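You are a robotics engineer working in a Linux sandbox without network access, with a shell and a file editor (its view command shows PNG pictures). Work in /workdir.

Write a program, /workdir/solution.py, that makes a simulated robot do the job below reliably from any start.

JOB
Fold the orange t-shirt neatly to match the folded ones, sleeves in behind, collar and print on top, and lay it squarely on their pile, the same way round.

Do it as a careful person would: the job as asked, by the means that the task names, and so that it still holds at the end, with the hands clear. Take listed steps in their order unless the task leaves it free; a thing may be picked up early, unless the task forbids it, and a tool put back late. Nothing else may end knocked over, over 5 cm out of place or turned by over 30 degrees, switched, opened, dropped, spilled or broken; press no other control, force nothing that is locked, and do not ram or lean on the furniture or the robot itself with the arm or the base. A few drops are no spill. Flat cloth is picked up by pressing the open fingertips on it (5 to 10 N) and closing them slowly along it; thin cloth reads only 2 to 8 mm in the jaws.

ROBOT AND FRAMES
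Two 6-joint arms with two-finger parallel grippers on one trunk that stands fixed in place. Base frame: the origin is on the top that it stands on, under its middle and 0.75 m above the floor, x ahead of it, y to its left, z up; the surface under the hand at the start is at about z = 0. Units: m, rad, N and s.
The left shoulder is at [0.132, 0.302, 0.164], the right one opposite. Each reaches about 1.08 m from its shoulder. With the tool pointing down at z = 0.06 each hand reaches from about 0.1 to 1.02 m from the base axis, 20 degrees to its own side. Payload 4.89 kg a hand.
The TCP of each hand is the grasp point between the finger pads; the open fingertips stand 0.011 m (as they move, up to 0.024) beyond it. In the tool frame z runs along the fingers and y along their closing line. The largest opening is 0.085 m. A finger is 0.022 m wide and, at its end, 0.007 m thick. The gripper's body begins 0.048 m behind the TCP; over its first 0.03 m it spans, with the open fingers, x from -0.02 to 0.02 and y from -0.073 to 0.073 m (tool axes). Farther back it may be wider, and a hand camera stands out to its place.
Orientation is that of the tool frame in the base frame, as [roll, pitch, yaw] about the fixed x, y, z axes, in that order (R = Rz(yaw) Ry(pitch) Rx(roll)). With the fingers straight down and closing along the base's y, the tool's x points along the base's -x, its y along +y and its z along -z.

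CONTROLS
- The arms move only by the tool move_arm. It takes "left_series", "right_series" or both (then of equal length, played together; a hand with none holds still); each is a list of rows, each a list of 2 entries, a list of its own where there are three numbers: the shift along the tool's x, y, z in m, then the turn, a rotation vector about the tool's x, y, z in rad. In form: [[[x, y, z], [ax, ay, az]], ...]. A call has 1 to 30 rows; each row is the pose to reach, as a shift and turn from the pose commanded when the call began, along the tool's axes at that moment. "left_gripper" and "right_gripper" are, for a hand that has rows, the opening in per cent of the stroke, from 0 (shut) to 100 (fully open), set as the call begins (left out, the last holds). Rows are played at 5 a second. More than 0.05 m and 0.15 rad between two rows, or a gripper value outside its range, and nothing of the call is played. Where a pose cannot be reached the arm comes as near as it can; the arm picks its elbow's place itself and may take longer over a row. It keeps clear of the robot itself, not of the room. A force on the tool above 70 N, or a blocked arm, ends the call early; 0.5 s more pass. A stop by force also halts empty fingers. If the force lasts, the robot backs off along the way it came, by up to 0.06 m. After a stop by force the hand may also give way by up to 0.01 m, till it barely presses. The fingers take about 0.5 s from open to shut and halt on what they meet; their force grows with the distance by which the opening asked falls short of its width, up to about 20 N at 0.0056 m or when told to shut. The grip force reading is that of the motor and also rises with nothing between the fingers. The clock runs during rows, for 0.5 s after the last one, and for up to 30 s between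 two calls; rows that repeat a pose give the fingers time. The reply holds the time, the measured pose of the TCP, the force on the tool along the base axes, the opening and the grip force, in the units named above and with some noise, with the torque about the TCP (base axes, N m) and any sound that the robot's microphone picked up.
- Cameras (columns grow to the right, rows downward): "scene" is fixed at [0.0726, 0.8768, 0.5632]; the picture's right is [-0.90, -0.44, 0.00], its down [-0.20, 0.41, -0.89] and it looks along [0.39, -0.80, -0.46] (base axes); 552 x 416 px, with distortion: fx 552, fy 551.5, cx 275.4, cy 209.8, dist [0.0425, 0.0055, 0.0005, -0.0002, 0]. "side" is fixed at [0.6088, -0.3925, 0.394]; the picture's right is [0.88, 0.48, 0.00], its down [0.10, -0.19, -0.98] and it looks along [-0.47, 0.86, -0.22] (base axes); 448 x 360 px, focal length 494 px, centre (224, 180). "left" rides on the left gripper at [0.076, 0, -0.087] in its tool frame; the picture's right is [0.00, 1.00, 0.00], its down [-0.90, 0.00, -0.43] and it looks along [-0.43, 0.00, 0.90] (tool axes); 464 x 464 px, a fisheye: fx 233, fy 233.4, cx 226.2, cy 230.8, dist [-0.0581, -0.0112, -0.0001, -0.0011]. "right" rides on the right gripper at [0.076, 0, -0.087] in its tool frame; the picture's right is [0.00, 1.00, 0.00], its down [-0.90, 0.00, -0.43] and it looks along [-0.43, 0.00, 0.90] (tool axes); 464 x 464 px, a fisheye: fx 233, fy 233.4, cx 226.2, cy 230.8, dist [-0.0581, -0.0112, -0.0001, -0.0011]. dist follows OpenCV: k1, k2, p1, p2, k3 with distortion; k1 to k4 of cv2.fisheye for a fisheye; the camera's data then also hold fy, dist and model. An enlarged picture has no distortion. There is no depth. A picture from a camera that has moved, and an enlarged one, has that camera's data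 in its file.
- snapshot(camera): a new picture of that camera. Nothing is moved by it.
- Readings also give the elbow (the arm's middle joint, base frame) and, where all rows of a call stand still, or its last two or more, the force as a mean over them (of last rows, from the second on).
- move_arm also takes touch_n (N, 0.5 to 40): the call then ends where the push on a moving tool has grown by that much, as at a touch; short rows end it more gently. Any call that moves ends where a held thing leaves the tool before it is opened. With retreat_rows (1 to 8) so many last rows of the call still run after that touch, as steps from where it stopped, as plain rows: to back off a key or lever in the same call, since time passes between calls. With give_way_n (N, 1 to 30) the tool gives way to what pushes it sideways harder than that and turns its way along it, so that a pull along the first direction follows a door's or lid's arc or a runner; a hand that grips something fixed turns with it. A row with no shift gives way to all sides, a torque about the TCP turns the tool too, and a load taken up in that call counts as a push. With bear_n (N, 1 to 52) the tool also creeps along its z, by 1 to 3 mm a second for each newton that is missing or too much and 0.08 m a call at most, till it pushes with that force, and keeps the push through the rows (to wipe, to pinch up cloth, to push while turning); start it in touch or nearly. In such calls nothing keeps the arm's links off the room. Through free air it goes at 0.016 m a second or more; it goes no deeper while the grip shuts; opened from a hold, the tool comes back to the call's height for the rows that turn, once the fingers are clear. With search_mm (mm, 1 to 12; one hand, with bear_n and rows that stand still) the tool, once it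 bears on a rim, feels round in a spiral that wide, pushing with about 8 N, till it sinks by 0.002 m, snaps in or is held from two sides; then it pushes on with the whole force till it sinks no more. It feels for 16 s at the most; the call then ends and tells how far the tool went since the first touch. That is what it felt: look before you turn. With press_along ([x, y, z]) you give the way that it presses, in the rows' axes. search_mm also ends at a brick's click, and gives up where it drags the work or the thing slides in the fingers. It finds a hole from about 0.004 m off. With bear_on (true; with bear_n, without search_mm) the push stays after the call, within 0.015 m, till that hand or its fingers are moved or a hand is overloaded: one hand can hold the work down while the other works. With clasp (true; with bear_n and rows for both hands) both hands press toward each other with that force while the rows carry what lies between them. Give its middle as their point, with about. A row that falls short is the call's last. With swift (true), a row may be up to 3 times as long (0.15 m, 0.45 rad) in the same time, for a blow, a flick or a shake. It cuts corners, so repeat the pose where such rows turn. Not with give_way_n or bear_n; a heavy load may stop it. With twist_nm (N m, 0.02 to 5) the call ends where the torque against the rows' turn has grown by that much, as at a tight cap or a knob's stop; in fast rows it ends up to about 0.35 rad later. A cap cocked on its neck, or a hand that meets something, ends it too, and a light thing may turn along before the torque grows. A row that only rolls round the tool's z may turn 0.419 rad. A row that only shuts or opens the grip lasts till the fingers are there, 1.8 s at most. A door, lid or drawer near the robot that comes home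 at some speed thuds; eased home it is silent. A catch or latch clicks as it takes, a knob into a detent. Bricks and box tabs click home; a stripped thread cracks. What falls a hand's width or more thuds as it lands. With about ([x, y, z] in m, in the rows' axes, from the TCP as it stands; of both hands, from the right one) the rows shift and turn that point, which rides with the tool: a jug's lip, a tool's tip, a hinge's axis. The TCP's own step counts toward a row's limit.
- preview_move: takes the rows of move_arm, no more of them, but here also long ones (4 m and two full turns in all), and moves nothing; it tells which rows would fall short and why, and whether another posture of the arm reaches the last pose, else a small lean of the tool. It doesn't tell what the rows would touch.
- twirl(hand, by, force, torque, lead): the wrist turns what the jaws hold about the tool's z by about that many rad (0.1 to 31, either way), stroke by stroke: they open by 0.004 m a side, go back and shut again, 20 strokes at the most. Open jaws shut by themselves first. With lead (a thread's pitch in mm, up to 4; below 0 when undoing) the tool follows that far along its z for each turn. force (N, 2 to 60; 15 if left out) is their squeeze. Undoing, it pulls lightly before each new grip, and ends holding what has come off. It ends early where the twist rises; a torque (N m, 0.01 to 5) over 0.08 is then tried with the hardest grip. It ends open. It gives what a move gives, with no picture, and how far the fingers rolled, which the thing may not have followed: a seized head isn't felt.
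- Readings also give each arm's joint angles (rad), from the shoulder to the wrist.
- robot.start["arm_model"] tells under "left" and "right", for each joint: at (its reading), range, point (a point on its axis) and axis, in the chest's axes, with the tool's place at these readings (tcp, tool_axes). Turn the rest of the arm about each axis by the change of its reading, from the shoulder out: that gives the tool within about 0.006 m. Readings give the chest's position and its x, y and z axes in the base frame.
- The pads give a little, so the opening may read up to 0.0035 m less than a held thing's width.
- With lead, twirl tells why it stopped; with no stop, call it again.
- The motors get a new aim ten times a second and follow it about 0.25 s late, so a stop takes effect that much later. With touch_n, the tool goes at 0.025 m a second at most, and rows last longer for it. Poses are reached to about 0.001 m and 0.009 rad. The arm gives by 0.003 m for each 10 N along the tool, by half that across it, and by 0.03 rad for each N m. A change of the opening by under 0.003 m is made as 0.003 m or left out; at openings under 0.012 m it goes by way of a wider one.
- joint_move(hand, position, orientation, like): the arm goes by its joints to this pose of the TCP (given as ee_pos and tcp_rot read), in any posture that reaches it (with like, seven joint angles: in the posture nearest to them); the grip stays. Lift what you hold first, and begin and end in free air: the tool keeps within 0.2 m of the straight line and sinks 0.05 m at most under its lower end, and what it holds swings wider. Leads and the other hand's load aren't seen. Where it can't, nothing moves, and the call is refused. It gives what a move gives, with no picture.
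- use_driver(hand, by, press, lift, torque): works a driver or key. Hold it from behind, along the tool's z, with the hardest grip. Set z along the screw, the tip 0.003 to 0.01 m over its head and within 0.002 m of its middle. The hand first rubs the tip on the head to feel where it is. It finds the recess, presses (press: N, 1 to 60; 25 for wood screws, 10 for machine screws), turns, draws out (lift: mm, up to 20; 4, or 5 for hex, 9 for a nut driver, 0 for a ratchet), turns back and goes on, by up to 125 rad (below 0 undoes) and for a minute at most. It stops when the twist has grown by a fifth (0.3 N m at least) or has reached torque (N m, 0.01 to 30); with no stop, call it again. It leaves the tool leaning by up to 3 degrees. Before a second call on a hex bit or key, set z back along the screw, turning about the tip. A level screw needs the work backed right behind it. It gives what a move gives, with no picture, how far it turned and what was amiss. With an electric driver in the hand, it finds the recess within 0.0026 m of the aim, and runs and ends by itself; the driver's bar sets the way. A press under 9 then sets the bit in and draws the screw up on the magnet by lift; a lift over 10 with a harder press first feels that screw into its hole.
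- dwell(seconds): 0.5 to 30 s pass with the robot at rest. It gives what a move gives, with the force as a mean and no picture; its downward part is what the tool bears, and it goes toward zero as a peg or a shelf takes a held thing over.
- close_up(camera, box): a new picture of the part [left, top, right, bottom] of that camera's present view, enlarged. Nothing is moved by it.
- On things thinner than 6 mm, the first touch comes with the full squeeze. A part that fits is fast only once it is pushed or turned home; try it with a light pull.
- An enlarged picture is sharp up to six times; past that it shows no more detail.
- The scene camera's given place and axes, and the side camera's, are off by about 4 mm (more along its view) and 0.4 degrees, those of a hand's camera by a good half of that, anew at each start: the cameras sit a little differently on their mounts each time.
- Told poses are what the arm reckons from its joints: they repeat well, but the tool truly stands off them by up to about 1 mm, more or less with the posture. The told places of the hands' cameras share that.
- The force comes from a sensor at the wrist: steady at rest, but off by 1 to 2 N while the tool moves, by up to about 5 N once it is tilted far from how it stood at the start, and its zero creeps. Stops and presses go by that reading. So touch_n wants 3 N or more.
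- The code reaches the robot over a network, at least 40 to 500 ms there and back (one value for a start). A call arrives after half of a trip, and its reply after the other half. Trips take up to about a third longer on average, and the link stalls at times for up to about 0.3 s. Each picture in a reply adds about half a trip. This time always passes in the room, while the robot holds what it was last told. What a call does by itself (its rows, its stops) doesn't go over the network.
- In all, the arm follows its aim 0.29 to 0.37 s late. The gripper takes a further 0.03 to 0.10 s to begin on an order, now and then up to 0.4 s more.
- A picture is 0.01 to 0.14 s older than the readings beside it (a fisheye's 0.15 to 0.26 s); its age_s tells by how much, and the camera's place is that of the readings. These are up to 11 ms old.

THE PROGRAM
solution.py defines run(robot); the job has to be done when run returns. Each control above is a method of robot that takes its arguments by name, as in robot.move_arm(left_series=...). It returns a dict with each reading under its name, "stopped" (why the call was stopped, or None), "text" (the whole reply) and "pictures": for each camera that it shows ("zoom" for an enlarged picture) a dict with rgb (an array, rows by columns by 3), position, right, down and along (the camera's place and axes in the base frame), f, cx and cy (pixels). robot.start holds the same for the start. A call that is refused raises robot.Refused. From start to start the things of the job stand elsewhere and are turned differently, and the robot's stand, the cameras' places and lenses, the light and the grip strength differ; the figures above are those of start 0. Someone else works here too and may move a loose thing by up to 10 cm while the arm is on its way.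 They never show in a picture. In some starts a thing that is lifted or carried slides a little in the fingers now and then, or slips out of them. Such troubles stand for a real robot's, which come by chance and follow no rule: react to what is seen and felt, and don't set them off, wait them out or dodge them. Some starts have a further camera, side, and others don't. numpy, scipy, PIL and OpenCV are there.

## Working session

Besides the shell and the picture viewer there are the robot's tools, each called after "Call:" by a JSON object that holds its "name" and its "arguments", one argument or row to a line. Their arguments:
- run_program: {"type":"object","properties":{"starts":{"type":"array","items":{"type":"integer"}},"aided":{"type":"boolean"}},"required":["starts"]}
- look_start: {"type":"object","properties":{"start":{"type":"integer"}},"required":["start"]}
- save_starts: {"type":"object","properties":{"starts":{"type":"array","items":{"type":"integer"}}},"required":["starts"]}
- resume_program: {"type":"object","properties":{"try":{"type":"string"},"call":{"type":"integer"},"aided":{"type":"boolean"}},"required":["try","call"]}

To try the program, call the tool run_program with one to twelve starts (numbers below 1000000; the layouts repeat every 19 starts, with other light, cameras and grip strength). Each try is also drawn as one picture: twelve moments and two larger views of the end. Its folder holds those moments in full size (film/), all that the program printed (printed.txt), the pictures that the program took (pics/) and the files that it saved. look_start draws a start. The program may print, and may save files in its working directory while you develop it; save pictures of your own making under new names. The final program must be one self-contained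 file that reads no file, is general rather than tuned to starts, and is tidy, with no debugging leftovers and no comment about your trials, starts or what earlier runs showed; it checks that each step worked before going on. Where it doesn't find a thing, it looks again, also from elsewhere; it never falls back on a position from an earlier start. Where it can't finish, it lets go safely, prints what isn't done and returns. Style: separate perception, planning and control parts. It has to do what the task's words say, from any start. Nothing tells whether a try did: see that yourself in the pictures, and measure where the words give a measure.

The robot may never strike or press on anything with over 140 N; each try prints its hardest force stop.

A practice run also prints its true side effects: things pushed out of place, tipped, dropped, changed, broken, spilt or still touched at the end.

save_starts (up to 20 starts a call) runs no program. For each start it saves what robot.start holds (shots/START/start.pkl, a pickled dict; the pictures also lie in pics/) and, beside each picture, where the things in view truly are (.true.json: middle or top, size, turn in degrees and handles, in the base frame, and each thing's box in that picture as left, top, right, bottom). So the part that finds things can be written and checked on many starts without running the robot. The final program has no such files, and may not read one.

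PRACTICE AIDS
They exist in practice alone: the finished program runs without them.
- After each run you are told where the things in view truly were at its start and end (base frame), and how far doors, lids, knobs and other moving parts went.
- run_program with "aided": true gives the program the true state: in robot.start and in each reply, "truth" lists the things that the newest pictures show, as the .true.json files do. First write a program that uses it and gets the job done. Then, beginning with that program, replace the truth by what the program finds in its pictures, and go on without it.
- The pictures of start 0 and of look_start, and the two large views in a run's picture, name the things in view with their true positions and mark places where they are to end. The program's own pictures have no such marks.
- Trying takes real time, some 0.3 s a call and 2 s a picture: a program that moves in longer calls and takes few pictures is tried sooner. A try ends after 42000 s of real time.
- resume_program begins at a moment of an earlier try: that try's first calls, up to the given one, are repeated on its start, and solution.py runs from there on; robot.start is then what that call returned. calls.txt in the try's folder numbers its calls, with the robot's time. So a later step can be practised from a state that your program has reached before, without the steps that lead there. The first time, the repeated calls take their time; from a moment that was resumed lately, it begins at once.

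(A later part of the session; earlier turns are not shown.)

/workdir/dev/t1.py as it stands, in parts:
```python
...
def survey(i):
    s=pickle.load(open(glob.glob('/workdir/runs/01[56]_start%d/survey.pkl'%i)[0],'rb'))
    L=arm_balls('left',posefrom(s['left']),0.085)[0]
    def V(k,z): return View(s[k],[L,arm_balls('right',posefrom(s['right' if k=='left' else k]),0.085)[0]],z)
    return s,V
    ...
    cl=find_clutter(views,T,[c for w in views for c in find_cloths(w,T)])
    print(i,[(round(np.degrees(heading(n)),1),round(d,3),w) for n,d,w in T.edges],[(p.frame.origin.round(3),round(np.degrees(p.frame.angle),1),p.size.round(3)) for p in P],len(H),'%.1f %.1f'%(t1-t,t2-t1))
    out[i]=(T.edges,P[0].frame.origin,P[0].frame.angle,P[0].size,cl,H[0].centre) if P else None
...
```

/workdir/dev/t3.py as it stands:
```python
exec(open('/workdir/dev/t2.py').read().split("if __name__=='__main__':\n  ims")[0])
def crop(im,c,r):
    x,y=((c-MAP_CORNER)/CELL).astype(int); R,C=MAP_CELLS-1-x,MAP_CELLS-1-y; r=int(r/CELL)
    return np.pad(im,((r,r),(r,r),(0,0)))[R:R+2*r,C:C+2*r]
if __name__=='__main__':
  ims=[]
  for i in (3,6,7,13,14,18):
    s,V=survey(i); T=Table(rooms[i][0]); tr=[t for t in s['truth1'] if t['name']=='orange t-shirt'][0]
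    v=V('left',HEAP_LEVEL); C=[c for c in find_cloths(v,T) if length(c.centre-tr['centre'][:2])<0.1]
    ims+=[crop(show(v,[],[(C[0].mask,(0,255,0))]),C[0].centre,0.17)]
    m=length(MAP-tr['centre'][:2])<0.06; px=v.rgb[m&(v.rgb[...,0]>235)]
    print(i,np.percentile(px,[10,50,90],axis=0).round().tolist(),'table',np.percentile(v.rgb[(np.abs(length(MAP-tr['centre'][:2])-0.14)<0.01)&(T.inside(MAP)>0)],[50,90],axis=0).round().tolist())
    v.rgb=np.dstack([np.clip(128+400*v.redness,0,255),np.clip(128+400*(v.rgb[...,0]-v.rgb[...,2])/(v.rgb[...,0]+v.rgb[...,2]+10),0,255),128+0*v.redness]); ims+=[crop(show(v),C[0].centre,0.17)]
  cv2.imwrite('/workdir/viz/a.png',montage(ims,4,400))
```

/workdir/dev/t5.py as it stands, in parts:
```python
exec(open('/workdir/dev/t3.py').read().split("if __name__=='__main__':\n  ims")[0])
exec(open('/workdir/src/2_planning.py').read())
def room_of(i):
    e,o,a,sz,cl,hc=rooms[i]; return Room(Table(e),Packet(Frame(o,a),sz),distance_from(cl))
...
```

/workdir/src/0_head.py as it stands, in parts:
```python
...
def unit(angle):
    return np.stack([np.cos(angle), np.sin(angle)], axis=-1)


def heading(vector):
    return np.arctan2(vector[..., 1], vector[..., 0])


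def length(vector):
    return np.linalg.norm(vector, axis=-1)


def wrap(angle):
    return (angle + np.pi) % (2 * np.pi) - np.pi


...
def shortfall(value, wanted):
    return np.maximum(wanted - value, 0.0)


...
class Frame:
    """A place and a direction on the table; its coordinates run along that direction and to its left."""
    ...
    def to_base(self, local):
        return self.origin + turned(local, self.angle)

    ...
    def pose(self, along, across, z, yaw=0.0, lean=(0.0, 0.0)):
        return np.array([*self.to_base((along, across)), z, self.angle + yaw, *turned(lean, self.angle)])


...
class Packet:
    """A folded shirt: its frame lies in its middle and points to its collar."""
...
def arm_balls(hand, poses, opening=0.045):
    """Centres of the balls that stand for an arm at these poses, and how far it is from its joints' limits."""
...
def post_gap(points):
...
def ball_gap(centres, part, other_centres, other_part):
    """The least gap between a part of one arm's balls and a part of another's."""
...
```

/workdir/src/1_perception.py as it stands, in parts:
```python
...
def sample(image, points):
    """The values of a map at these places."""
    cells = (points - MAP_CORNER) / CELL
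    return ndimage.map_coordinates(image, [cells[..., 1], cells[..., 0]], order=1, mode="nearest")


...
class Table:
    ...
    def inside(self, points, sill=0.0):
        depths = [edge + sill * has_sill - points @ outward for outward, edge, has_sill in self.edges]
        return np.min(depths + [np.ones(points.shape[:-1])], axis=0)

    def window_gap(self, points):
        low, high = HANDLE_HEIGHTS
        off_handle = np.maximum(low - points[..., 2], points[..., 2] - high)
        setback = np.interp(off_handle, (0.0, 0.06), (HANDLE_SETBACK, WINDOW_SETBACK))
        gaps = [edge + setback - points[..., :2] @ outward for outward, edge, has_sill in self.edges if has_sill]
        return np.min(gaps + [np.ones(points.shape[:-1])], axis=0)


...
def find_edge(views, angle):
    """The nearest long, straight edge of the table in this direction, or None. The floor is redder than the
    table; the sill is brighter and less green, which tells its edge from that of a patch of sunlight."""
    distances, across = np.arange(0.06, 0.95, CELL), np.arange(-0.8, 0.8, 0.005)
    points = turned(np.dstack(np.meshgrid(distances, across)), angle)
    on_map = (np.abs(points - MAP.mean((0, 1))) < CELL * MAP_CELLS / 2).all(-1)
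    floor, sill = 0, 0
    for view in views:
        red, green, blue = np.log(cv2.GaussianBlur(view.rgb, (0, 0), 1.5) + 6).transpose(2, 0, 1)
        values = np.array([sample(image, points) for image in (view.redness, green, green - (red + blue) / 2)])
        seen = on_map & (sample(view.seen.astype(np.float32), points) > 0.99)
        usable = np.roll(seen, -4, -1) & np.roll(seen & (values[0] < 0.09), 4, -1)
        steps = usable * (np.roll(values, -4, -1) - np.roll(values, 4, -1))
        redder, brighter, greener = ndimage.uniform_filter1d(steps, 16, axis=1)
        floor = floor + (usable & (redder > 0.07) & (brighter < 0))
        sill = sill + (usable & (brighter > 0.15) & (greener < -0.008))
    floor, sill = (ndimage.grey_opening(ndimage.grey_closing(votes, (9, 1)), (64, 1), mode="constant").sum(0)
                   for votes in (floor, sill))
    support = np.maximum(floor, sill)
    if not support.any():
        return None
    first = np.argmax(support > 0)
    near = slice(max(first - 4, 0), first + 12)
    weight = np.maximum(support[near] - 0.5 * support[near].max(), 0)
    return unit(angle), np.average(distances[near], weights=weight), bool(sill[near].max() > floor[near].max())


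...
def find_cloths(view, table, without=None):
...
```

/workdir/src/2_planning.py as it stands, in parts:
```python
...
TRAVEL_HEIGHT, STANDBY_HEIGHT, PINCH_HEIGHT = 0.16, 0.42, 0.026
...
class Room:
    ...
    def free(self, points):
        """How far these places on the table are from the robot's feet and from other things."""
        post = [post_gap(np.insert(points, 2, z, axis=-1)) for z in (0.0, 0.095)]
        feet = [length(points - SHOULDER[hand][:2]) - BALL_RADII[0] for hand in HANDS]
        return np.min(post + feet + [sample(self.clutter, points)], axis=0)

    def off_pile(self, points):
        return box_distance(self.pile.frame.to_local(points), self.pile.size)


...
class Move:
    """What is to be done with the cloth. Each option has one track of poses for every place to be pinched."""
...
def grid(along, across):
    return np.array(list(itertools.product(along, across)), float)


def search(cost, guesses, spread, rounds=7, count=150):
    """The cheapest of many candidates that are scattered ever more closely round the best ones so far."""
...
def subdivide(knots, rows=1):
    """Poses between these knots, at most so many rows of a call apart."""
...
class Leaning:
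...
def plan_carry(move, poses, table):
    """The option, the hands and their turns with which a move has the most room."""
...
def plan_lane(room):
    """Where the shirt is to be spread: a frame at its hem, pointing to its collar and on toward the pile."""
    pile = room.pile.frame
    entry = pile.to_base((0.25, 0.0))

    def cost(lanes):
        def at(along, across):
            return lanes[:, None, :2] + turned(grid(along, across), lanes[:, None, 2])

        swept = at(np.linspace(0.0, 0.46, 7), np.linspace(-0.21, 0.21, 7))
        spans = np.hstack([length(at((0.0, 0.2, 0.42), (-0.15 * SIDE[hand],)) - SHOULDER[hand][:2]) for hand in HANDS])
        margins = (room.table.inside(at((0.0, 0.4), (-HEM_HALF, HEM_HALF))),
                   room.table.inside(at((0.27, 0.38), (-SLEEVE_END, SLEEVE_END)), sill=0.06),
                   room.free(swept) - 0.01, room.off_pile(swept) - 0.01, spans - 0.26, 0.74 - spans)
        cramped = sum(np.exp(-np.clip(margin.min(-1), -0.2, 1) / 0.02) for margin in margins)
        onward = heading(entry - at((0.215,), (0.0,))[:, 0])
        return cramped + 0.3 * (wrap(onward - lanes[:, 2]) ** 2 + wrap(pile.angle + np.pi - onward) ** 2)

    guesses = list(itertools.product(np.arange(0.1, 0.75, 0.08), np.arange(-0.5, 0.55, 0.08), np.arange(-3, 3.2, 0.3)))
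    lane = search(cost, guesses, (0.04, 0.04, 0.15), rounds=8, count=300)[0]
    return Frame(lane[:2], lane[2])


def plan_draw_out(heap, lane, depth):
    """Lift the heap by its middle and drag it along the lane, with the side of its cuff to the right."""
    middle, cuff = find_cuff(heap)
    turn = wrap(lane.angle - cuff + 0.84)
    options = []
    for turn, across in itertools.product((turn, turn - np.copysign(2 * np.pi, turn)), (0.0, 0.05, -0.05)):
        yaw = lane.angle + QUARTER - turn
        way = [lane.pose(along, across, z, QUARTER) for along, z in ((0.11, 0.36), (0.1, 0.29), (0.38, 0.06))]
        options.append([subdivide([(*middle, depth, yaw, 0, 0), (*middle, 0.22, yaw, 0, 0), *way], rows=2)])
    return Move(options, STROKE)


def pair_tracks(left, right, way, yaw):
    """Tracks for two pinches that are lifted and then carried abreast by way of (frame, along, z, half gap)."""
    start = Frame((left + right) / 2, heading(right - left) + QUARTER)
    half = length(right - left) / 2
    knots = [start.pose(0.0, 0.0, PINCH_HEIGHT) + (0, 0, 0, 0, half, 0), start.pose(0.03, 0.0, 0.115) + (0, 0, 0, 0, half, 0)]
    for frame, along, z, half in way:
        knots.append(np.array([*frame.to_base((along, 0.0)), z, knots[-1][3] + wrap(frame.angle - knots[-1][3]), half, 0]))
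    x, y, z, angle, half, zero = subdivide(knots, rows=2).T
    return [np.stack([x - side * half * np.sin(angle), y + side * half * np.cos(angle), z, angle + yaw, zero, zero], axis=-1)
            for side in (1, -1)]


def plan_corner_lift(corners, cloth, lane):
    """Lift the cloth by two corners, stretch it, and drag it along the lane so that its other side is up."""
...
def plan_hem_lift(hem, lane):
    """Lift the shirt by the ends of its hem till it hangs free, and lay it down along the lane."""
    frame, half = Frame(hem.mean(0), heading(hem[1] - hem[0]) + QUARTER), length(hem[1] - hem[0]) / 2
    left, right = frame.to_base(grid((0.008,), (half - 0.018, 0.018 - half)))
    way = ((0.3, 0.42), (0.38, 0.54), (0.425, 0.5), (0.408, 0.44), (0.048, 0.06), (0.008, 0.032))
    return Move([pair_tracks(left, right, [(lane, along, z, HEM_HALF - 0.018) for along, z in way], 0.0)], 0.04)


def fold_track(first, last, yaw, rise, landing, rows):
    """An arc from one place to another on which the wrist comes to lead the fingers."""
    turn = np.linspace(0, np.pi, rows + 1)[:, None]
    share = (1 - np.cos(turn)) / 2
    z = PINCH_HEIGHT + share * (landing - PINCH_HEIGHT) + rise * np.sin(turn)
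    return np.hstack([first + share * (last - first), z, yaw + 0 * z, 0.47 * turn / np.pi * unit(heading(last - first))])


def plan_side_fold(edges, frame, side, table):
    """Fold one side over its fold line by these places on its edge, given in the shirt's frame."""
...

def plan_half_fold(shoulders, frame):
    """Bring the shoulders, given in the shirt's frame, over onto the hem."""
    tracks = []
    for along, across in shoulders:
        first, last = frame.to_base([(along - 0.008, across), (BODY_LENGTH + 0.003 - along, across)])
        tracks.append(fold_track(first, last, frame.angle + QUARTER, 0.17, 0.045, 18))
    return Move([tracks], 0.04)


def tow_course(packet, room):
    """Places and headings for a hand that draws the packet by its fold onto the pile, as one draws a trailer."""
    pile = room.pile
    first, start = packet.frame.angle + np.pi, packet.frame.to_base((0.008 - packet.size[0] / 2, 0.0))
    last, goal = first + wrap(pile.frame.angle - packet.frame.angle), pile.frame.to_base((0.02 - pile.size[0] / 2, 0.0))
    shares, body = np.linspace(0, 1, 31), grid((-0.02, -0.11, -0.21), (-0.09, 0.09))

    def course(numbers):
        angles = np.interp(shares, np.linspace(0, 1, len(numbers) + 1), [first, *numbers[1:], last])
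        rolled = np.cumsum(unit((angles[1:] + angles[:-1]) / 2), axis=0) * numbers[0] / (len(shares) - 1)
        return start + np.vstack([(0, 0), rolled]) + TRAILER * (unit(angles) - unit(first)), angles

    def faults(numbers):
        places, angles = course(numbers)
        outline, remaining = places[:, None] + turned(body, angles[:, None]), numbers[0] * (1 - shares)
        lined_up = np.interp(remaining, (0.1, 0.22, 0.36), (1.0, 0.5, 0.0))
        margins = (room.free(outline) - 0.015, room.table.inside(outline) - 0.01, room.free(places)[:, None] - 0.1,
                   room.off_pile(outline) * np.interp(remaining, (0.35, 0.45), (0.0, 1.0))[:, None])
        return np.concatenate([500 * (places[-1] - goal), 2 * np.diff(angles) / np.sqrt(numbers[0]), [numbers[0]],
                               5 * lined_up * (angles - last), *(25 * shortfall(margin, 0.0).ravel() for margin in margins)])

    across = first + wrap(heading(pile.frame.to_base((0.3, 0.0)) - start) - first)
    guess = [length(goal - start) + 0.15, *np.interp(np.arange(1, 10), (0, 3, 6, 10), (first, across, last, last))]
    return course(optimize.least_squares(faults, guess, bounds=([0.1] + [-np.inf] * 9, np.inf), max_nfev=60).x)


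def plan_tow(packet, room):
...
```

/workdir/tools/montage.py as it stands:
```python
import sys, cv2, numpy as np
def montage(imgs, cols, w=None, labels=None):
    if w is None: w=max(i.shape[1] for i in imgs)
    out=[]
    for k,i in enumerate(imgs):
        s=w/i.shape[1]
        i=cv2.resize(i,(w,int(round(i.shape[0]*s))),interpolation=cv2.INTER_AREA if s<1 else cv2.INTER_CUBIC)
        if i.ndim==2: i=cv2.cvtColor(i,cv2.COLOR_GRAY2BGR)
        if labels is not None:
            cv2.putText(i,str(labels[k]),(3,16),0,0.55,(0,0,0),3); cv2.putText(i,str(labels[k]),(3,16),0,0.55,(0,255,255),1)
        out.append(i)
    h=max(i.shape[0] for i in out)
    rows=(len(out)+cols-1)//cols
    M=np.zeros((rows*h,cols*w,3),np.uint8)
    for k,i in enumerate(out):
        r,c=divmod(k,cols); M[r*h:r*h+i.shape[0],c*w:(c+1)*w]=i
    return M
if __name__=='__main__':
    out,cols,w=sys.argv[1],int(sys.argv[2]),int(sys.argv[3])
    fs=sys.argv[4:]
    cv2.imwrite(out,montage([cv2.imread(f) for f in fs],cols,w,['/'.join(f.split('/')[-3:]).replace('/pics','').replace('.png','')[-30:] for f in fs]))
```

View /workdir/viz/a.png

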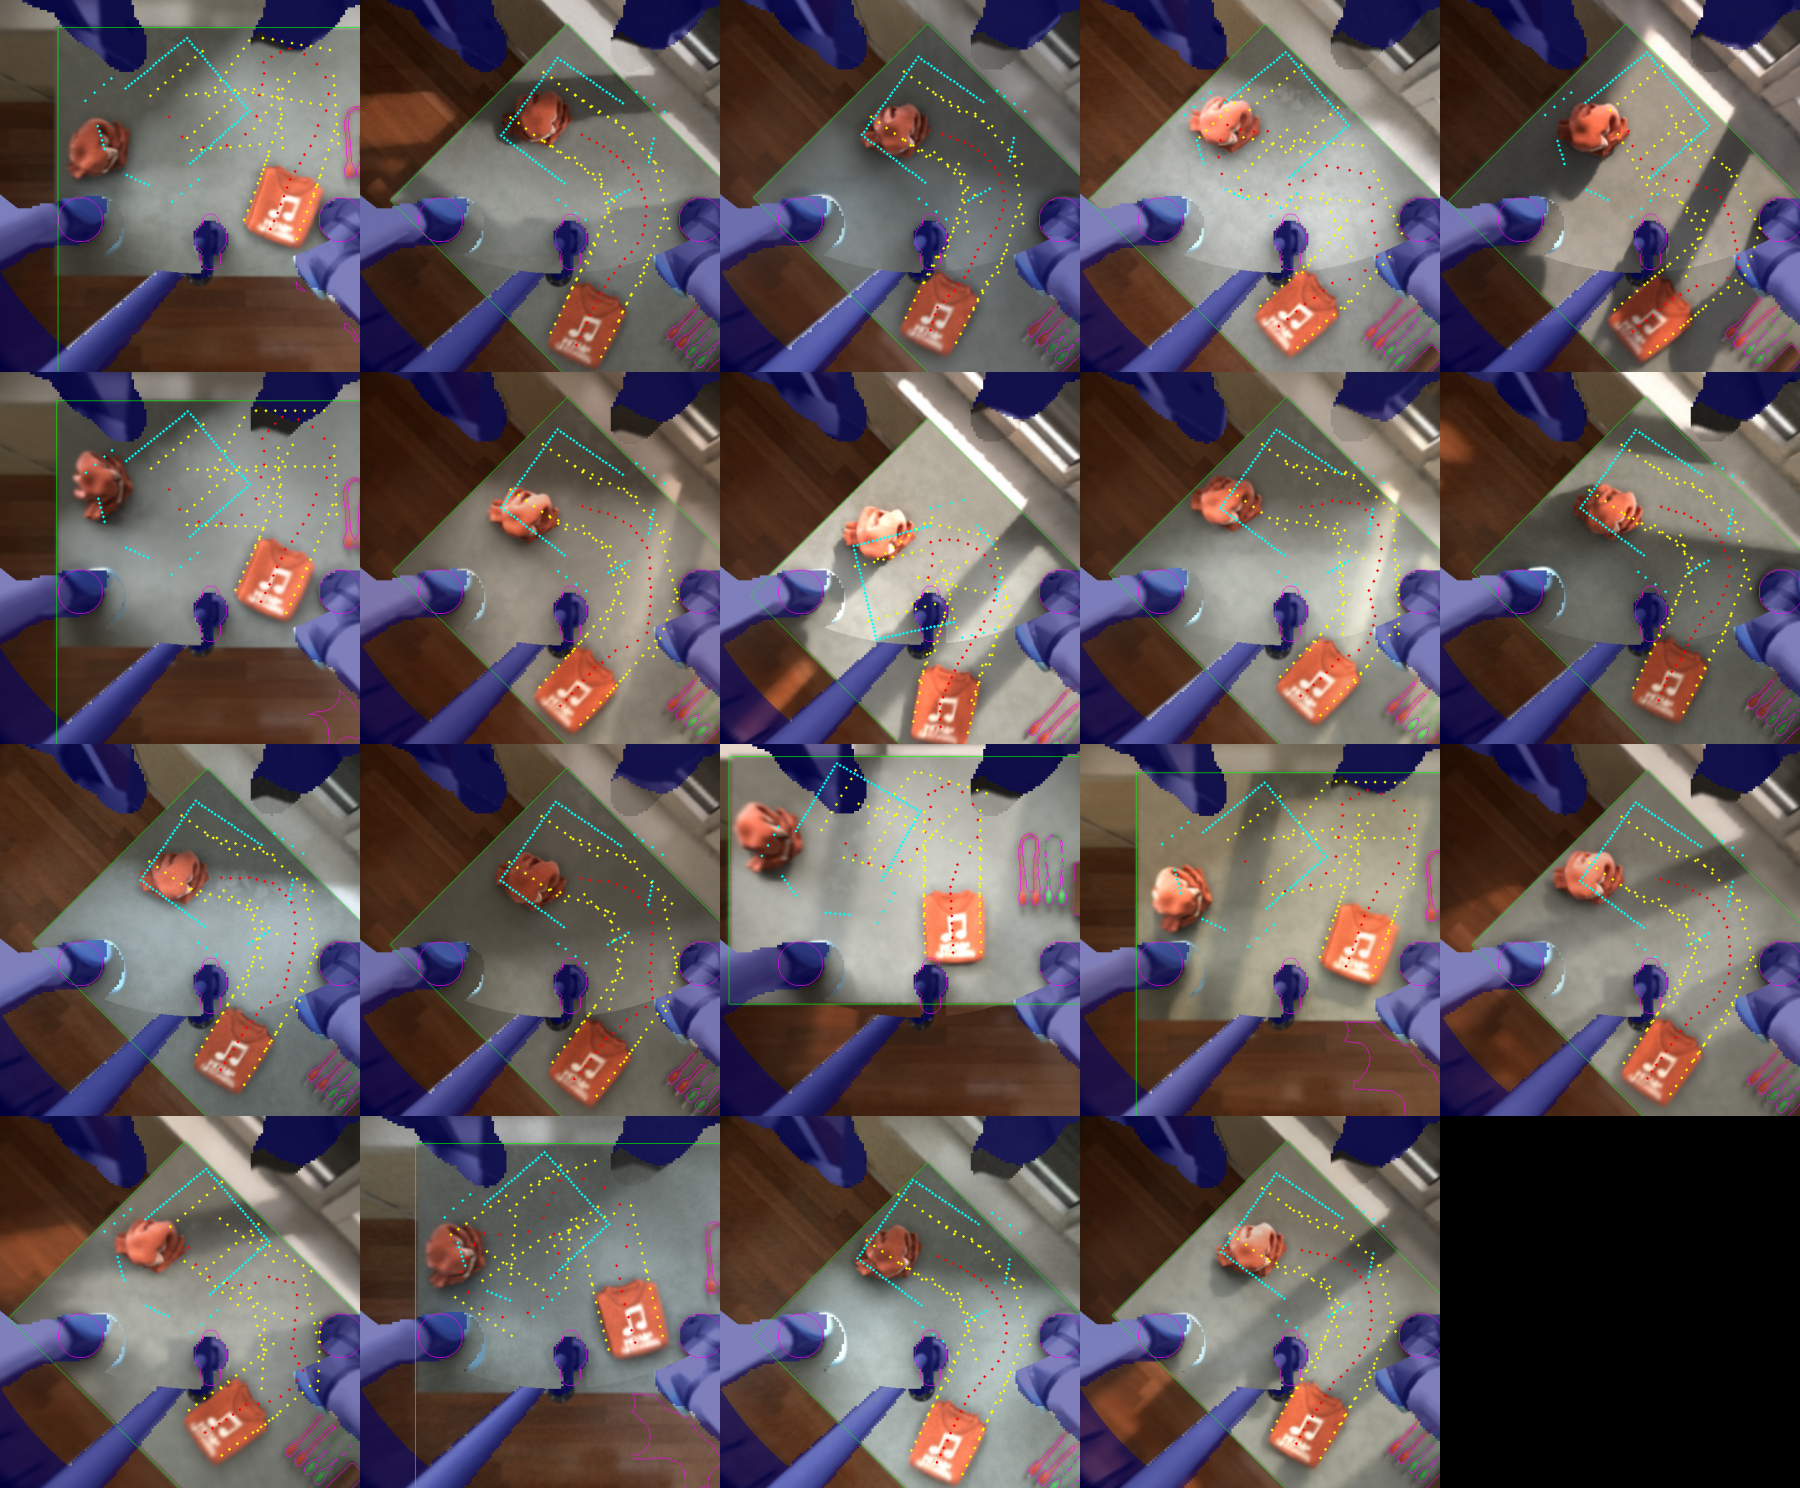

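```bash
cd /workdir; python - <<'E'
s=open('src/2_planning.py').read()
a=s.index("        spans = np.hstack("); b=s.index("    guesses = list(itertools.product(np.arange(0.1")
s=s[:a]+'''        spans = np.hstack([length(at((0.0, 0.2, 0.42), (0.0,)) - SHOULDER[hand][:2]) for hand in HANDS])
        margins = (room.table.inside(at((0.0, 0.4), (-HEM_HALF, HEM_HALF))),
                   room.table.inside(at((0.27, 0.38), (-SLEEVE_END, SLEEVE_END)), sill=0.06),
                   room.free(swept), room.off_pile(swept), spans - 0.2, 0.9 - spans)
        cramped = sum(400 * shortfall(margin.min(-1), 0.05) ** 2 for margin in margins)
        onward = heading(entry - at((0.215,), (0.0,))[:, 0])
        bends = wrap(onward - lanes[:, 2]) ** 2 + wrap(pile.angle + np.pi - onward) ** 2
        return cramped + 0.5 * bends + 0.8 * np.sin(lanes[:, 2]) ** 2

'''+s[b:]
open('src/2_planning.py','w').write(s)
E
python dev/t5.py; cat > /tmp/d.py <<'E'
exec(open('/workdir/dev/t5.py').read().split("if __name__=='__main__':\n  ims=[]\n  for i in range(19):\n    room=")[0])
s,V=survey(0); v=V('back',0)
for y in np.arange(-0.5,0.55,0.07):
    P=np.array([[x,y] for x in(-0.10,-0.115,-0.125,-0.14)])
    print(round(y,2),sample(v.seen.astype(np.float32),P),sample(v.redness,P).round(2),sample(v.rgb[...,1],P).round())
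E
python /tmp/d.py
```

```text
0 [0.48  0.096] -90 len 0.88 free 0.074 0.1 0.1
1 [0.525 0.121] -135 len 0.87 free 0.105 0.1 0.1
2 [0.465 0.104] -130 len 0.78 free 0.088 0.1 0.1
3 [0.529 0.161] -149 len 1.01 free 0.090 0.1 0.1
4 [0.534 0.157] -150 len 1.02 free 0.092 0.1 0.1
5 [0.48  0.099] -91 len 0.82 free 0.063 0.1 0.2
6 [0.526 0.119] -135 len 0.93 free 0.092 0.1 0.1
7 [ 0.339 -0.075] 173 len 0.62 free 0.066 0.1 0.1
8 [0.525 0.121] -135 len 0.95 free 0.084 0.1 0.1
9 [0.522 0.129] -134 len 0.84 free 0.093 0.1 0.1
10 [0.527 0.121] -135 len 0.89 free 0.090 0.1 0.1
11 [0.525 0.123] -135 len 0.93 free 0.091 0.1 0.1
12 [0.532 0.256] -90 len 0.73 free 0.057 0.1 0.1
13 [0.48  0.323] -102 len 1.06 free 0.086 0.1 0.1
14 [0.523 0.121] -135 len 0.89 free 0.094 0.1 0.1
15 [0.519 0.162] -149 len 1.02 free 0.084 0.1 0.1
16 [0.479 0.306] -90 len 0.74 free 0.141 0.1 0.1
17 [ 0.361 -0.025] -167 len 0.69 free 0.099 0.1 0.1
18 [0.525 0.119] -135 len 0.87 free 0.093 0.1 0.1
-0.5 [0. 0. 0. 0.] [-0. -0. -0. -0.] [254. 254. 255. 255.]
-0.43 [0. 0. 0. 0.] [-0. -0. -0. -0.] [255. 255. 255. 254.]
-0.36 [0. 0. 0. 0.] [-0.01 -0.01 -0.01 -0.01] [156. 143. 124.  89.]
-0.29 [0. 0. 0. 1.] [-0.05 -0.05  0.04  0.14] [250. 165.  94.  66.]
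-0.22 [1. 1. 1. 1.] [-0.02 -0.01  0.09  0.17] [141. 141.  81.  58.]
-0.15 [1. 1. 1. 1.] [-0.02 -0.01  0.1   0.21] [131. 132.  68.  51.]
-0.08 [1. 1. 1. 1.] [-0.01 -0.01  0.14  0.23] [108. 111.  57.  45.]
-0.01 [1. 1. 1. 1.] [-0.01 -0.01  0.12  0.23] [90. 94. 60. 46.]
0.06 [0. 0. 0. 1.] [-0.01 -0.01 -0.02  0.03] [46. 24. 29. 56.]
0.13 [0. 0. 0. 0.] [-0.02 -0.02 -0.01 -0.  ] [136. 100.  79.  61.]
0.2 [1. 1. 1. 0.] [-0.01  0.    0.03 -0.02] [ 98.  92.  91. 188.]
0.27 [1. 1. 1. 1.] [0.   0.02 0.18 0.25] [79. 74. 46. 38.]
0.34 [1. 1. 1. 1.] [0.   0.04 0.19 0.24] [64. 63. 45. 41.]
0.41 [1. 1. 1. 1.] [0.01 0.06 0.19 0.24] [55. 53. 43. 40.]
0.48 [1. 1. 1. 1.] [0.01 0.05 0.19 0.25] [66. 61. 41. 35.]
```

```bash
cd /workdir; python - <<'E'
s=open('src/1_perception.py').read()
s=s.replace('''    floor, sill = (ndimage.grey_opening(ndimage.grey_closing(votes, (9, 1)), (64, 1), mode="constant").sum(0)
                   for votes in (floor, sill))
    support = np.maximum(floor, sill)
    if not support.any():
        return None
    first = np.argmax(support > 0)
''','''    floor, sill = (ndimage.grey_opening(ndimage.grey_closing(votes, (9, 1)), (40, 1), mode="constant").sum(0)
                   for votes in (floor, sill))
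    support = np.maximum(floor, sill)
    if support.max() < 64:
        return None
    first = np.argmax(support >= 64)
''').replace("floor, sill = 0, 0","floor, sill = False, False").replace("floor = floor + (","floor = floor | (").replace("sill = sill + (","sill = sill | (")
open('src/1_perception.py','w').write(s)
s=open('src/2_planning.py').read()
s=s.replace('''        swept = at(np.linspace(0.0, 0.46, 7), np.linspace(-0.21, 0.21, 7))
''','''        swept = np.hstack([at(np.linspace(0.0, 0.37, 7), np.linspace(-0.21, 0.21, 7)), at((0.44,), np.linspace(-0.14, 0.14, 5))])
''').replace('''        cramped = sum(400 * shortfall(margin.min(-1), 0.05) ** 2 for margin in margins)
''','''        least = np.array([margin.min(-1) for margin in margins])
        cramped = (400 * shortfall(least, 0.05) ** 2 + 5000 * shortfall(least, 0.015) ** 2).sum(0)
''').replace("room.free(swept), room.off_pile(swept),","room.free(swept) + 0.01, room.off_pile(swept),")
open('src/2_planning.py','w').write(s)
E
sed -i 's/(round(np.degrees(heading(n)),1),round(d,3),w)/"%.0f:%.3f%s"%(np.degrees(heading(n)),d,"w"*w)/; s/(p.frame.origin.round(3),round(np.degrees(p.frame.angle),1),p.size.round(3))/"%s %.1f %s"%(p.frame.origin.round(3),np.degrees(p.frame.angle),p.size.round(3))/' dev/t1.py; python dev/t1.py; python dev/t5.py
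```

```text
0 ['90:0.492', '180:0.121', '-0:0.682w'] ['[ 0.108 -0.222] -20.4 [0.209 0.178]'] 1 0.2 0.6
1 ['45:0.497', '135:0.324', '-45:0.480w'] ['[-0.263 -0.056] -25.6 [0.219 0.177]'] 1 0.1 0.6
2 ['45:0.497', '135:0.311', '-45:0.483w'] ['[-0.223 -0.036] -26.4 [0.202 0.174]'] 1 0.1 0.6
3 ['45:0.547', '135:0.372', '-45:0.431w'] ['[-0.225 -0.028] -47.8 [0.217 0.176]'] 1 0.1 0.6
4 ['45:0.548', '135:0.376', '-45:0.431w'] ['[-0.242 -0.01 ] -50.3 [0.219 0.179]'] 1 0.1 0.6
5 ['90:0.499', '180:0.118', '-0:0.678w'] ['[ 0.105 -0.197] -24.1 [0.207 0.176]'] 1 0.1 0.6
6 ['45:0.494', '135:0.316', '-45:0.480w'] ['[-0.243 -0.025] -42.2 [0.216 0.175]'] 1 0.2 0.6
7 ['45:0.446', '135:0.374', '-45:0.433w'] ['[-0.287 -0.05 ] -11.7 [0.221 0.177]'] 1 0.1 0.6
8 ['45:0.496', '135:0.329', '-45:0.478w'] ['[-0.213 -0.092] -43.4 [0.215 0.179]'] 1 0.1 0.7
9 ['46:0.498', '136:0.313', '-44:0.479w'] ['[-0.212 -0.062] -25.4 [0.211 0.173]'] 1 0.2 0.6
10 ['45:0.497', '135:0.315', '-45:0.480w'] ['[-0.209 -0.077] -31.6 [0.212 0.174]'] 1 0.1 0.6
11 ['45:0.498', '135:0.325', '-45:0.480w'] ['[-0.241 -0.067] -37.4 [0.218 0.179]'] 1 0.1 0.6
12 ['180:0.071', '-0:0.729w', '90:0.651'] ['[ 0.181 -0.07 ] 1.0 [0.208 0.175]'] 1 0.1 0.7
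13 ['90:0.500', '180:0.122', '-0:0.678w'] ['[ 0.131 -0.207] -19.9 [0.208 0.175]'] 1 0.1 0.6
14 ['45:0.493', '135:0.322', '-45:0.477w'] ['[-0.237 -0.039] -34.0 [0.216 0.175]'] 1 0.1 0.6
15 ['45:0.545', '135:0.373', '-45:0.428w'] ['[-0.202 -0.053] -54.0 [0.213 0.177]'] 1 0.1 0.6
16 ['90:0.501', '180:0.124', '-0:0.681w'] ['[ 0.12  -0.188] 14.3 [0.21  0.176]'] 1 0.1 0.6
17 ['45:0.446', '135:0.364', '-45:0.432w'] ['[-0.269 -0.058] -25.2 [0.215 0.173]'] 1 0.1 0.6
18 ['45:0.497', '135:0.319', '-45:0.478w'] ['[-0.213 -0.061] -30.1 [0.215 0.176]'] 1 0.2 0.6
0 [0.48  0.229] -90 len 0.95 free 0.070 0.2 0.2
1 [0.508 0.108] -142 len 0.85 free 0.104 0.2 0.1
2 [0.512 0.104] -142 len 0.82 free 0.087 0.2 0.2
3 [0.521 0.191] -135 len 1.01 free 0.091 0.2 0.1
4 [0.52  0.192] -135 len 1.03 free 0.093 0.2 0.1
5 [0.48  0.111] -91 len 0.90 free 0.073 0.2 0.1
6 [0.507 0.104] -142 len 0.91 free 0.091 0.2 0.1
7 [0.356 0.005] -162 len 0.63 free 0.092 0.1 0.1
8 [0.511 0.109] -142 len 0.96 free 0.084 0.1 0.1
9 [0.509 0.114] -141 len 0.82 free 0.093 0.1 0.1
10 [0.512 0.108] -142 len 0.88 free 0.088 0.1 0.1
11 [0.511 0.109] -142 len 0.91 free 0.090 0.1 0.1
12 [0.531 0.252] -90 len 0.72 free 0.057 0.2 0.1
13 [0.477 0.258] -91 len 0.98 free 0.083 0.2 0.1
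14 [0.505 0.106] -142 len 0.87 free 0.093 0.2 0.1
15 [0.517 0.192] -135 len 1.02 free 0.084 0.2 0.1
16 [0.479 0.254] -92 len 0.69 free 0.141 0.1 0.1
17 [0.404 0.041] -169 len 0.79 free 0.098 0.2 0.1
18 [0.509 0.109] -142 len 0.85 free 0.093 0.1 0.1
```

```bash
cd /workdir; python - <<'E'
s=open('src/2_planning.py').read()
s=s.replace('''    guesses = list(itertools.product(np.arange(0.1, 0.75, 0.08), np.arange(-0.5, 0.55, 0.08), np.arange(-3, 3.2, 0.3)))
    lane = search(cost, guesses, (0.04, 0.04, 0.15), rounds=8, count=300)[0]
''','''    guesses = list(itertools.product(np.arange(0.1, 0.75, 0.03), np.arange(-0.5, 0.5, 0.03), np.arange(-np.pi, np.pi, 0.13)))
    lane = search(cost, guesses, (0.02, 0.02, 0.08), count=300)[0]
''')
open('src/2_planning.py','w').write(s)
E
python dev/t5.py
cat > dev/t6.py <<'E'
exec(open('/workdir/dev/t5.py').read().split("if __name__=='__main__':\n  ims=[]\n  for i in range(19):\n    room=")[0])
class C: pass
def moves(i,room,lane):
    s,V=survey(i); heap=min(find_cloths(V('left',HEAP_LEVEL),room.table),key=lambda c:length(c.centre-rooms[i][5]))
    yield 'S1',plan_draw_out(heap,lane,0.09)
    c=C(); c.centre=lane.to_base((0.25,0))
    yield 'S2',plan_corner_lift(lane.to_base([(0.12,0.1),(0.12,-0.11)]),c,lane)
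    yield 'S3',plan_hem_lift(lane.to_base([(0.085,0.155),(0.085,-0.15)]),lane)
    for side in(1,-1): yield 'F%d'%side,plan_side_fold([(0.012,side*0.155),(0.315,side*0.205)],lane,side,room.table)
    yield 'H',plan_half_fold([(0.43,0.07),(0.43,-0.07)],lane)
    yield 'T',plan_tow(Packet(Frame(lane.to_base((0.105,0)),lane.angle+np.pi),np.array([0.225,0.18])),room)
if __name__=='__main__':
  for i in map(int,sys.argv[1:]):
    room=room_of(i); lane=plan_lane(room); poses={'left':np.array([0.36,0.36,0.42,0,0,0]),'right':np.array([0.3,0.04,0.42,0,0,0])}; o=[]
    for name,m in moves(i,room,lane):
        t=time.time()
        try:
            c=plan_carry(m,poses,room.table); o.append('%s:%s c%.1f g%.3f l%.2f (%.0fs)'%(name,''.join(h[0] for h in c.paths),c.cost,c.gap,max(length(p[:,4:]).max() for p in c.paths.values()),time.time()-t))
        except Trouble as e: o.append(name+':FAIL')
    print(i,' | '.join(o))
E
export OMP_NUM_THREADS=1 OPENBLAS_NUM_THREADS=1; (python dev/t6.py 0 1 3 7 8 > /tmp/o1 2>&1 &  python dev/t6.py 12 13 15 16 17 > /tmp/o2 2>&1; wait); cat /tmp/o1 /tmp/o2
```

```text
0 [0.48  0.099] -90 len 0.83 free 0.067 1.4 0.1
1 [0.509 0.107] -142 len 0.85 free 0.104 1.2 0.1
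2 [0.513 0.105] -142 len 0.82 free 0.087 1.3 0.1
3 [0.519 0.192] -135 len 1.01 free 0.091 1.2 0.1
4 [0.519 0.192] -135 len 1.03 free 0.093 1.3 0.2
5 [0.479 0.113] -91 len 0.89 free 0.074 1.4 0.1
6 [0.506 0.104] -142 len 0.91 free 0.091 1.2 0.1
7 [0.47  0.105] -142 len 0.77 free 0.098 1.2 0.1
8 [0.512 0.109] -142 len 0.96 free 0.084 1.1 0.1
9 [0.509 0.114] -141 len 0.82 free 0.093 1.3 0.1
10 [0.509 0.107] -142 len 0.88 free 0.088 1.3 0.1
11 [0.513 0.109] -142 len 0.91 free 0.090 1.2 0.1
12 [0.531 0.258] -90 len 0.73 free 0.057 1.2 0.1
13 [0.476 0.258] -90 len 0.99 free 0.082 1.2 0.3
14 [0.503 0.106] -142 len 0.86 free 0.093 1.4 0.1
15 [0.517 0.191] -135 len 1.02 free 0.084 1.3 0.1
16 [0.479 0.251] -92 len 0.68 free 0.141 1.2 0.1
17 [0.472 0.106] -142 len 0.82 free 0.106 1.2 0.1
18 [0.511 0.109] -142 len 0.85 free 0.093 1.4 0.1
0 S1:l c0.0 g0.031 l0.00 (0s) | S2:lr c0.7 g0.025 l0.22 (1s) | S3:rl c1.0 g0.029 l0.40 (0s) | F1:lr c0.0 g0.065 l0.47 (0s) | F-1:lr c0.1 g0.061 l0.47 (0s) | H:lr c2.6 g0.022 l0.48 (1s) | T:l c0.1 g0.034 l0.10 (0s)
1 S1:r c0.0 g0.095 l0.00 (0s) | S2:rl c1.5 g0.014 l0.22 (2s) | S3:rl c0.3 g0.029 l0.10 (0s) | F1:lr c0.0 g0.044 l0.47 (0s) | F-1:lr c0.7 g0.027 l0.47 (0s) | H:rl c0.8 g0.015 l0.47 (1s) | T:r c1.0 g0.029 l0.32 (0s)
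3 S1:l c0.1 g0.097 l0.00 (0s) | S2:rl c1.4 g0.025 l0.32 (2s) | S3:rl c0.8 g0.023 l0.20 (0s) | F1:lr c0.5 g0.030 l0.47 (0s) | F-1:lr c0.2 g0.024 l0.47 (0s) | H:rl c0.4 g0.026 l0.47 (1s) | T:l c3.1 g0.018 l0.36 (0s)
7 S1:l c0.1 g0.045 l0.00 (0s) | S2:FAIL | S3:rl c0.9 g0.025 l0.30 (0s) | F1:lr c0.1 g0.034 l0.47 (0s) | F-1:rl c1.3 g0.030 l0.47 (0s) | H:FAIL | T:r c0.2 g0.033 l0.10 (0s)
8 S1:l c0.1 g0.090 l0.00 (0s) | S2:rl c1.2 g0.017 l0.20 (2s) | S3:rl c0.3 g0.027 l0.20 (0s) | F1:lr c0.0 g0.040 l0.47 (0s) | F-1:lr c0.7 g0.029 l0.47 (0s) | H:rl c0.6 g0.017 l0.47 (1s) | T:r c3.4 g0.020 l0.51 (0s)
12 S1:l c1.6 g0.039 l0.00 (0s) | S2:lr c2.5 g0.020 l0.51 (2s) | S3:rl c0.5 g0.030 l0.20 (0s) | F1:lr c0.0 g0.061 l0.47 (0s) | F-1:lr c0.1 g0.101 l0.47 (0s) | H:rl c3.0 g0.017 l0.50 (1s) | T:l c0.0 g0.030 l0.00 (0s)
13 S1:r c0.0 g0.035 l0.00 (0s) | S2:lr c2.2 g0.024 l0.50 (2s) | S3:rl c0.2 g0.027 l0.10 (0s) | F1:lr c0.0 g0.067 l0.47 (0s) | F-1:lr c0.1 g0.075 l0.47 (0s) | H:rl c2.3 g0.021 l0.48 (1s) | T:l c0.1 g0.037 l0.10 (0s)
15 S1:l c0.1 g0.085 l0.00 (0s) | S2:rl c1.5 g0.025 l0.32 (2s) | S3:rl c0.9 g0.024 l0.20 (0s) | F1:lr c0.5 g0.031 l0.47 (0s) | F-1:lr c0.2 g0.028 l0.47 (0s) | H:rl c0.4 g0.024 l0.47 (1s) | T:l c2.6 g0.020 l0.41 (0s)
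16 S1:r c0.0 g0.037 l0.00 (0s) | S2:lr c2.2 g0.022 l0.50 (2s) | S3:rl c0.1 g0.034 l0.00 (0s) | F1:lr c0.1 g0.075 l0.47 (0s) | F-1:lr c0.1 g0.078 l0.47 (0s) | H:rl c2.1 g0.022 l0.57 (1s) | T:l c0.0 g0.061 l0.00 (0s)
17 S1:r c0.0 g0.083 l0.00 (0s) | S2:FAIL | S3:rl c0.9 g0.023 l0.30 (0s) | F1:lr c0.1 g0.032 l0.47 (0s) | F-1:rl c1.3 g0.031 l0.47 (0s) | H:FAIL | T:r c1.0 g0.028 l0.32 (0s)
```

```bash
cd /workdir; python - <<'E'
s=open('src/2_planning.py').read()
s=s.replace("+ 0.8 * np.sin(lanes[:, 2]) ** 2","- 2.5 * np.minimum(np.abs(np.cos(lanes[:, 2])), 0.6)")
open('src/2_planning.py','w').write(s)
E
cat > dev/t7.py <<'E'
exec(open('/workdir/dev/t6.py').read().split("if __name__=='__main__':\n  for i in map")[0])
LEAST_GAP=-1
def why(c,table):
    B={h:arm_balls(h,p) for h,p in c.paths.items()}; out=[]
    for h,(b,sl) in B.items():
        arm=b[:,ARM_BALLS]; R=BALL_RADII[ARM_BALLS]
        for n,g in (('post',post_gap(arm)-R),('win',table.window_gap(arm)-R),('slack',sl[:,None]),('own',ball_gap(b,WRIST_BALLS,b,NEAR_BALLS)[:,None]-0.018)):
            k,j=np.unravel_index(g.argmin(),g.shape)
            if g.min()<0.022: out.append('%s %s %.3f k%d/%d b%d'%(h[0],n,g.min(),k,len(g),j+7))
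    if len(B)==2:
        d=length(B['left'][0][:,:,None]-B['right'][0][:,None])-BALL_RADII[:,None]-BALL_RADII
        if d.min()<0.022: out.append('apart %.3f k%d b%d b%d'%(d.min(),*np.unravel_index(d.argmin(),d.shape)))
    return out
if __name__=='__main__':
  for i in map(int,sys.argv[2:]):
    room=room_of(i); lane=plan_lane(room); print(i,lane.origin.round(3),round(np.degrees(lane.angle))); poses={'left':np.array([0.36,0.36,0.42,0,0,0]),'right':np.array([0.3,0.04,0.42,0,0,0])}
    for name,m in moves(i,room,lane):
        if name in sys.argv[1].split(','):
            c=plan_carry(m,poses,room.table); print('  ',name,''.join(h[0] for h in c.paths),'%.1f'%c.cost,[round(np.degrees(wrap(p[1,3]-lane.angle))) for p in c.paths.values()],why(c,room.table))
E
export OMP_NUM_THREADS=1 OPENBLAS_NUM_THREADS=1; python dev/t7.py S2,H 7 1 0 12 13 16
```

```text
7 [0.471 0.105] -142
   S2 rl 15.5 [90, 90] ['r win -0.001 k11/22 b45']
   H rl 8.4 [-90, 90] ['r own 0.007 k1/22 b7', 'l post 0.003 k1/22 b51']
1 [0.511 0.108] -142
   S2 rl 1.3 [90, 90] ['l post 0.015 k19/21 b40']
   H rl 0.7 [-90, 90] ['l post 0.016 k1/22 b51']
0 [0.516 0.222] -127
   S2 rl 0.5 [90, 90] []
   H rl 0.2 [-90, 90] []
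12 [0.317 0.391] -53
   S2 lr 1.5 [90, 90] []
   H lr 65.2 [-90, -90] ['l slack -0.007 k20/22 b7', 'r slack -0.028 k1/22 b7', 'apart 0.006 k20 b10 b32']
13 [0.268 0.256] -53
   S2 lr 0.0 [90, 90] []
   H lr 3.8 [-90, 90] ['apart 0.016 k20 b33 b35']
16 [0.517 0.283] -127
   S2 rl 0.9 [90, 90] []
   H rl 0.6 [-90, 90] []
```

```bash
cd /workdir; python - <<'E'
s=open('src/2_planning.py').read()
s=s.replace("spans - 0.2, 0.9 - spans)","spans - 0.2, 0.84 - spans)")
s=s.replace("cramped + 0.5 * bends - 2.5","cramped + 0.7 * bends - 2.5")
a=s.index("def pair_tracks"); b=s.index("def fold_track")
s=s[:a]+'''def pair_tracks(left, right, lane, way, yaw):
    """Tracks for two pinches that are lifted and then carried abreast in the lane. Each knot of the way has
    the place of their middle, along and across, their height and their distance from it."""
    start, half = Frame((left + right) / 2, heading(right - left) + QUARTER), length(right - left) / 2
    angle = start.angle + wrap(lane.angle - start.angle)
    knots = [(*start.to_base((along, 0.0)), z, start.angle, half, 0) for along, z in ((0.0, PINCH_HEIGHT), (0.03, 0.11))]
    knots += [(*lane.to_base((along, across)), z, angle, apart, 0) for along, across, z, apart in way]
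    x, y, z, angle, half, zero = subdivide(knots, rows=2).T
    return [np.stack([x - side * half * np.sin(angle), y + side * half * np.cos(angle), z, angle + yaw, zero, zero], -1)
            for side in (1, -1)]


def plan_corner_lift(corners, cloth, lane):
    """Lift the cloth by two corners, stretch it, and drag it along the lane so that its other side is up."""
    left, right = (corner + 0.018 * unit(heading(cloth.centre - corner)) for corner in corners)
    way = ((0.12, 0.48, length(right - left) / 2 + 0.015), (0.12, 0.48, 0.21), (0.0, 0.46, 0.21), (0.02, 0.41, 0.21),
           (0.22, 0.2, 0.19), (0.36, 0.06, 0.15))
    ways = [[(along, skew * (0.26 - along), z, half) for along, z, half in way] for skew in (0.0, 0.25, -0.25)]
    return Move([pair_tracks(left, right, lane, way, QUARTER) for way in ways], 0.05)


def plan_hem_lift(hem, lane):
    """Lift the shirt by the ends of its hem till it hangs free, and lay it down along the lane."""
    frame, half = Frame(hem.mean(0), heading(hem[1] - hem[0]) + QUARTER), length(hem[1] - hem[0]) / 2
    left, right = frame.to_base(grid((0.008,), (half - 0.018, 0.018 - half)))
    way = ((0.3, 0.42), (0.38, 0.54), (0.425, 0.5), (0.408, 0.44), (0.048, 0.06), (0.008, 0.032))
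    return Move([pair_tracks(left, right, lane, [(along, 0.0, z, HEM_HALF - 0.018) for along, z in way], 0.0)], 0.04)


'''+s[b:]
a=s.index("def plan_half_fold"); b=s.index("def tow_course")
s=s[:a]+'''def plan_half_fold(shoulders, frame):
    """Bring the shoulders, given in the shirt's frame, over onto the hem."""
    ends = [frame.to_base([(along - 0.008, across), (BODY_LENGTH + 0.003 - along, across)]) for along, across in shoulders]
    return Move([[fold_track(first, last, frame.angle + yaw, 0.17, 0.045, 18) for (first, last), yaw in zip(ends, yaws)]
                 for yaws in itertools.product((QUARTER, 0.0), repeat=2)], 0.04)


'''+s[b:]
s=s.replace('''    options = []
    for turn, across in itertools.product((turn, turn - np.copysign(2 * np.pi, turn)), (0.0, 0.05, -0.05)):
        yaw = lane.angle + QUARTER - turn
        way = [lane.pose(along, across, z, QUARTER) for along, z in ((0.11, 0.36), (0.1, 0.29), (0.38, 0.06))]
        options.append([subdivide([(*middle, depth, yaw, 0, 0), (*middle, 0.22, yaw, 0, 0), *way], rows=2)])
    return Move(options, STROKE)
''','''    way = [lane.pose(along, 0.0, z, QUARTER) for along, z in ((0.11, 0.36), (0.1, 0.29), (0.38, 0.06))]
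    yaws = lane.angle + QUARTER - np.array([turn, turn - np.copysign(2 * np.pi, turn)])
    return Move([[subdivide([(*middle, depth, yaw, 0, 0), (*middle, 0.22, yaw, 0, 0), *way], rows=2)] for yaw in yaws], STROKE)
''')
open('src/2_planning.py','w').write(s)
E
export OMP_NUM_THREADS=1 OPENBLAS_NUM_THREADS=1; (python dev/t7.py S1,S2,S3,F1,F-1,H,T 7 1 0 12 > /tmp/o1 2>&1 & python dev/t7.py S1,S2,S3,F1,F-1,H,T 13 16 3 8 > /tmp/o2 2>&1; wait); cat /tmp/o1 /tmp/o2
```

```text
7 [0.47  0.104] -142
   S1 l 0.1 [-92] []
   S2 rl 3.0 [90, 90] ['l post 0.013 k18/21 b41']
   S3 rl 0.8 [-180, -180] []
   F1 lr 0.1 [-180, -180] []
   F-1 rl 1.1 [-180, 0] []
   H rl 1.8 [-90, -180] ['r own 0.015 k1/22 b7', 'l post 0.019 k1/22 b48']
   T r 0.2 [-90] []
1 [0.509 0.108] -142
   S1 r 0.0 [96] []
   S2 rl 1.2 [90, 90] []
   S3 rl 0.2 [-180, -180] []
   F1 lr 0.0 [-180, -180] []
   F-1 lr 0.7 [-180, -180] []
   H rl 0.6 [-90, -180] []
   T r 1.0 [-90] []
0 [0.52  0.221] -127
   S1 r 0.0 [115] []
   S2 rl 0.5 [90, 90] ['r slack 0.022 k10/21 b7']
   S3 rl 0.1 [-180, -180] []
   F1 lr 0.1 [-180, -180] []
   F-1 lr 0.1 [-180, -180] []
   H rl 0.3 [-90, 90] []
   T l 0.2 [90] []
12 [0.331 0.326] -52
   S1 l 0.0 [62] []
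   S2 lr 0.3 [90, 90] []
   S3 lr 0.8 [0, -180] []
   F1 lr 0.2 [0, 0] []
   F-1 lr 0.1 [0, 0] []
   H lr 4.1 [-90, -180] ['apart 0.019 k20 b33 b35']
   T l 0.1 [90] []
13 [0.27  0.253] -53
   S1 r 0.1 [-111] []
   S2 lr 0.0 [90, 90] []
   S3 lr 0.6 [0, -180] []
   F1 lr 0.1 [0, 0] []
   F-1 lr 0.1 [0, 0] []
   H lr 3.4 [-90, -180] ['apart 0.020 k20 b33 b35']
   T l 0.1 [90] []
16 [0.271 0.247] -53
   S1 l 0.0 [57] []
   S2 lr 0.0 [90, 90] []
   S3 lr 0.4 [0, -180] []
   F1 lr 0.1 [0, 0] []
   F-1 lr 0.1 [0, 0] []
   H lr 3.0 [-90, 90] ['apart 0.017 k20 b6 b48']
   T l 0.0 [90] []
3 [0.489 0.163] -135
   S1 l 0.1 [-103] []
   S2 rl 1.7 [90, 90] ['r win 0.021 k15/21 b29']
   S3 rl 0.6 [-180, -180] []
   F1 lr 0.4 [-180, 90] []
   F-1 lr 0.8 [-180, -180] []
   H rl 0.6 [-90, -180] []
   T l 3.1 [90] ['l post 0.018 k28/36 b26']
8 [0.521 0.121] -136
   S1 l 0.1 [-104] []
   S2 rl 0.9 [90, 90] []
   S3 rl 0.4 [-180, -180] []
   F1 lr 0.2 [-180, 90] []
   F-1 lr 0.4 [-180, -180] []
   H rl 0.1 [-90, 90] []
   T r 3.4 [-90] ['r own 0.019 k20/36 b7']
```

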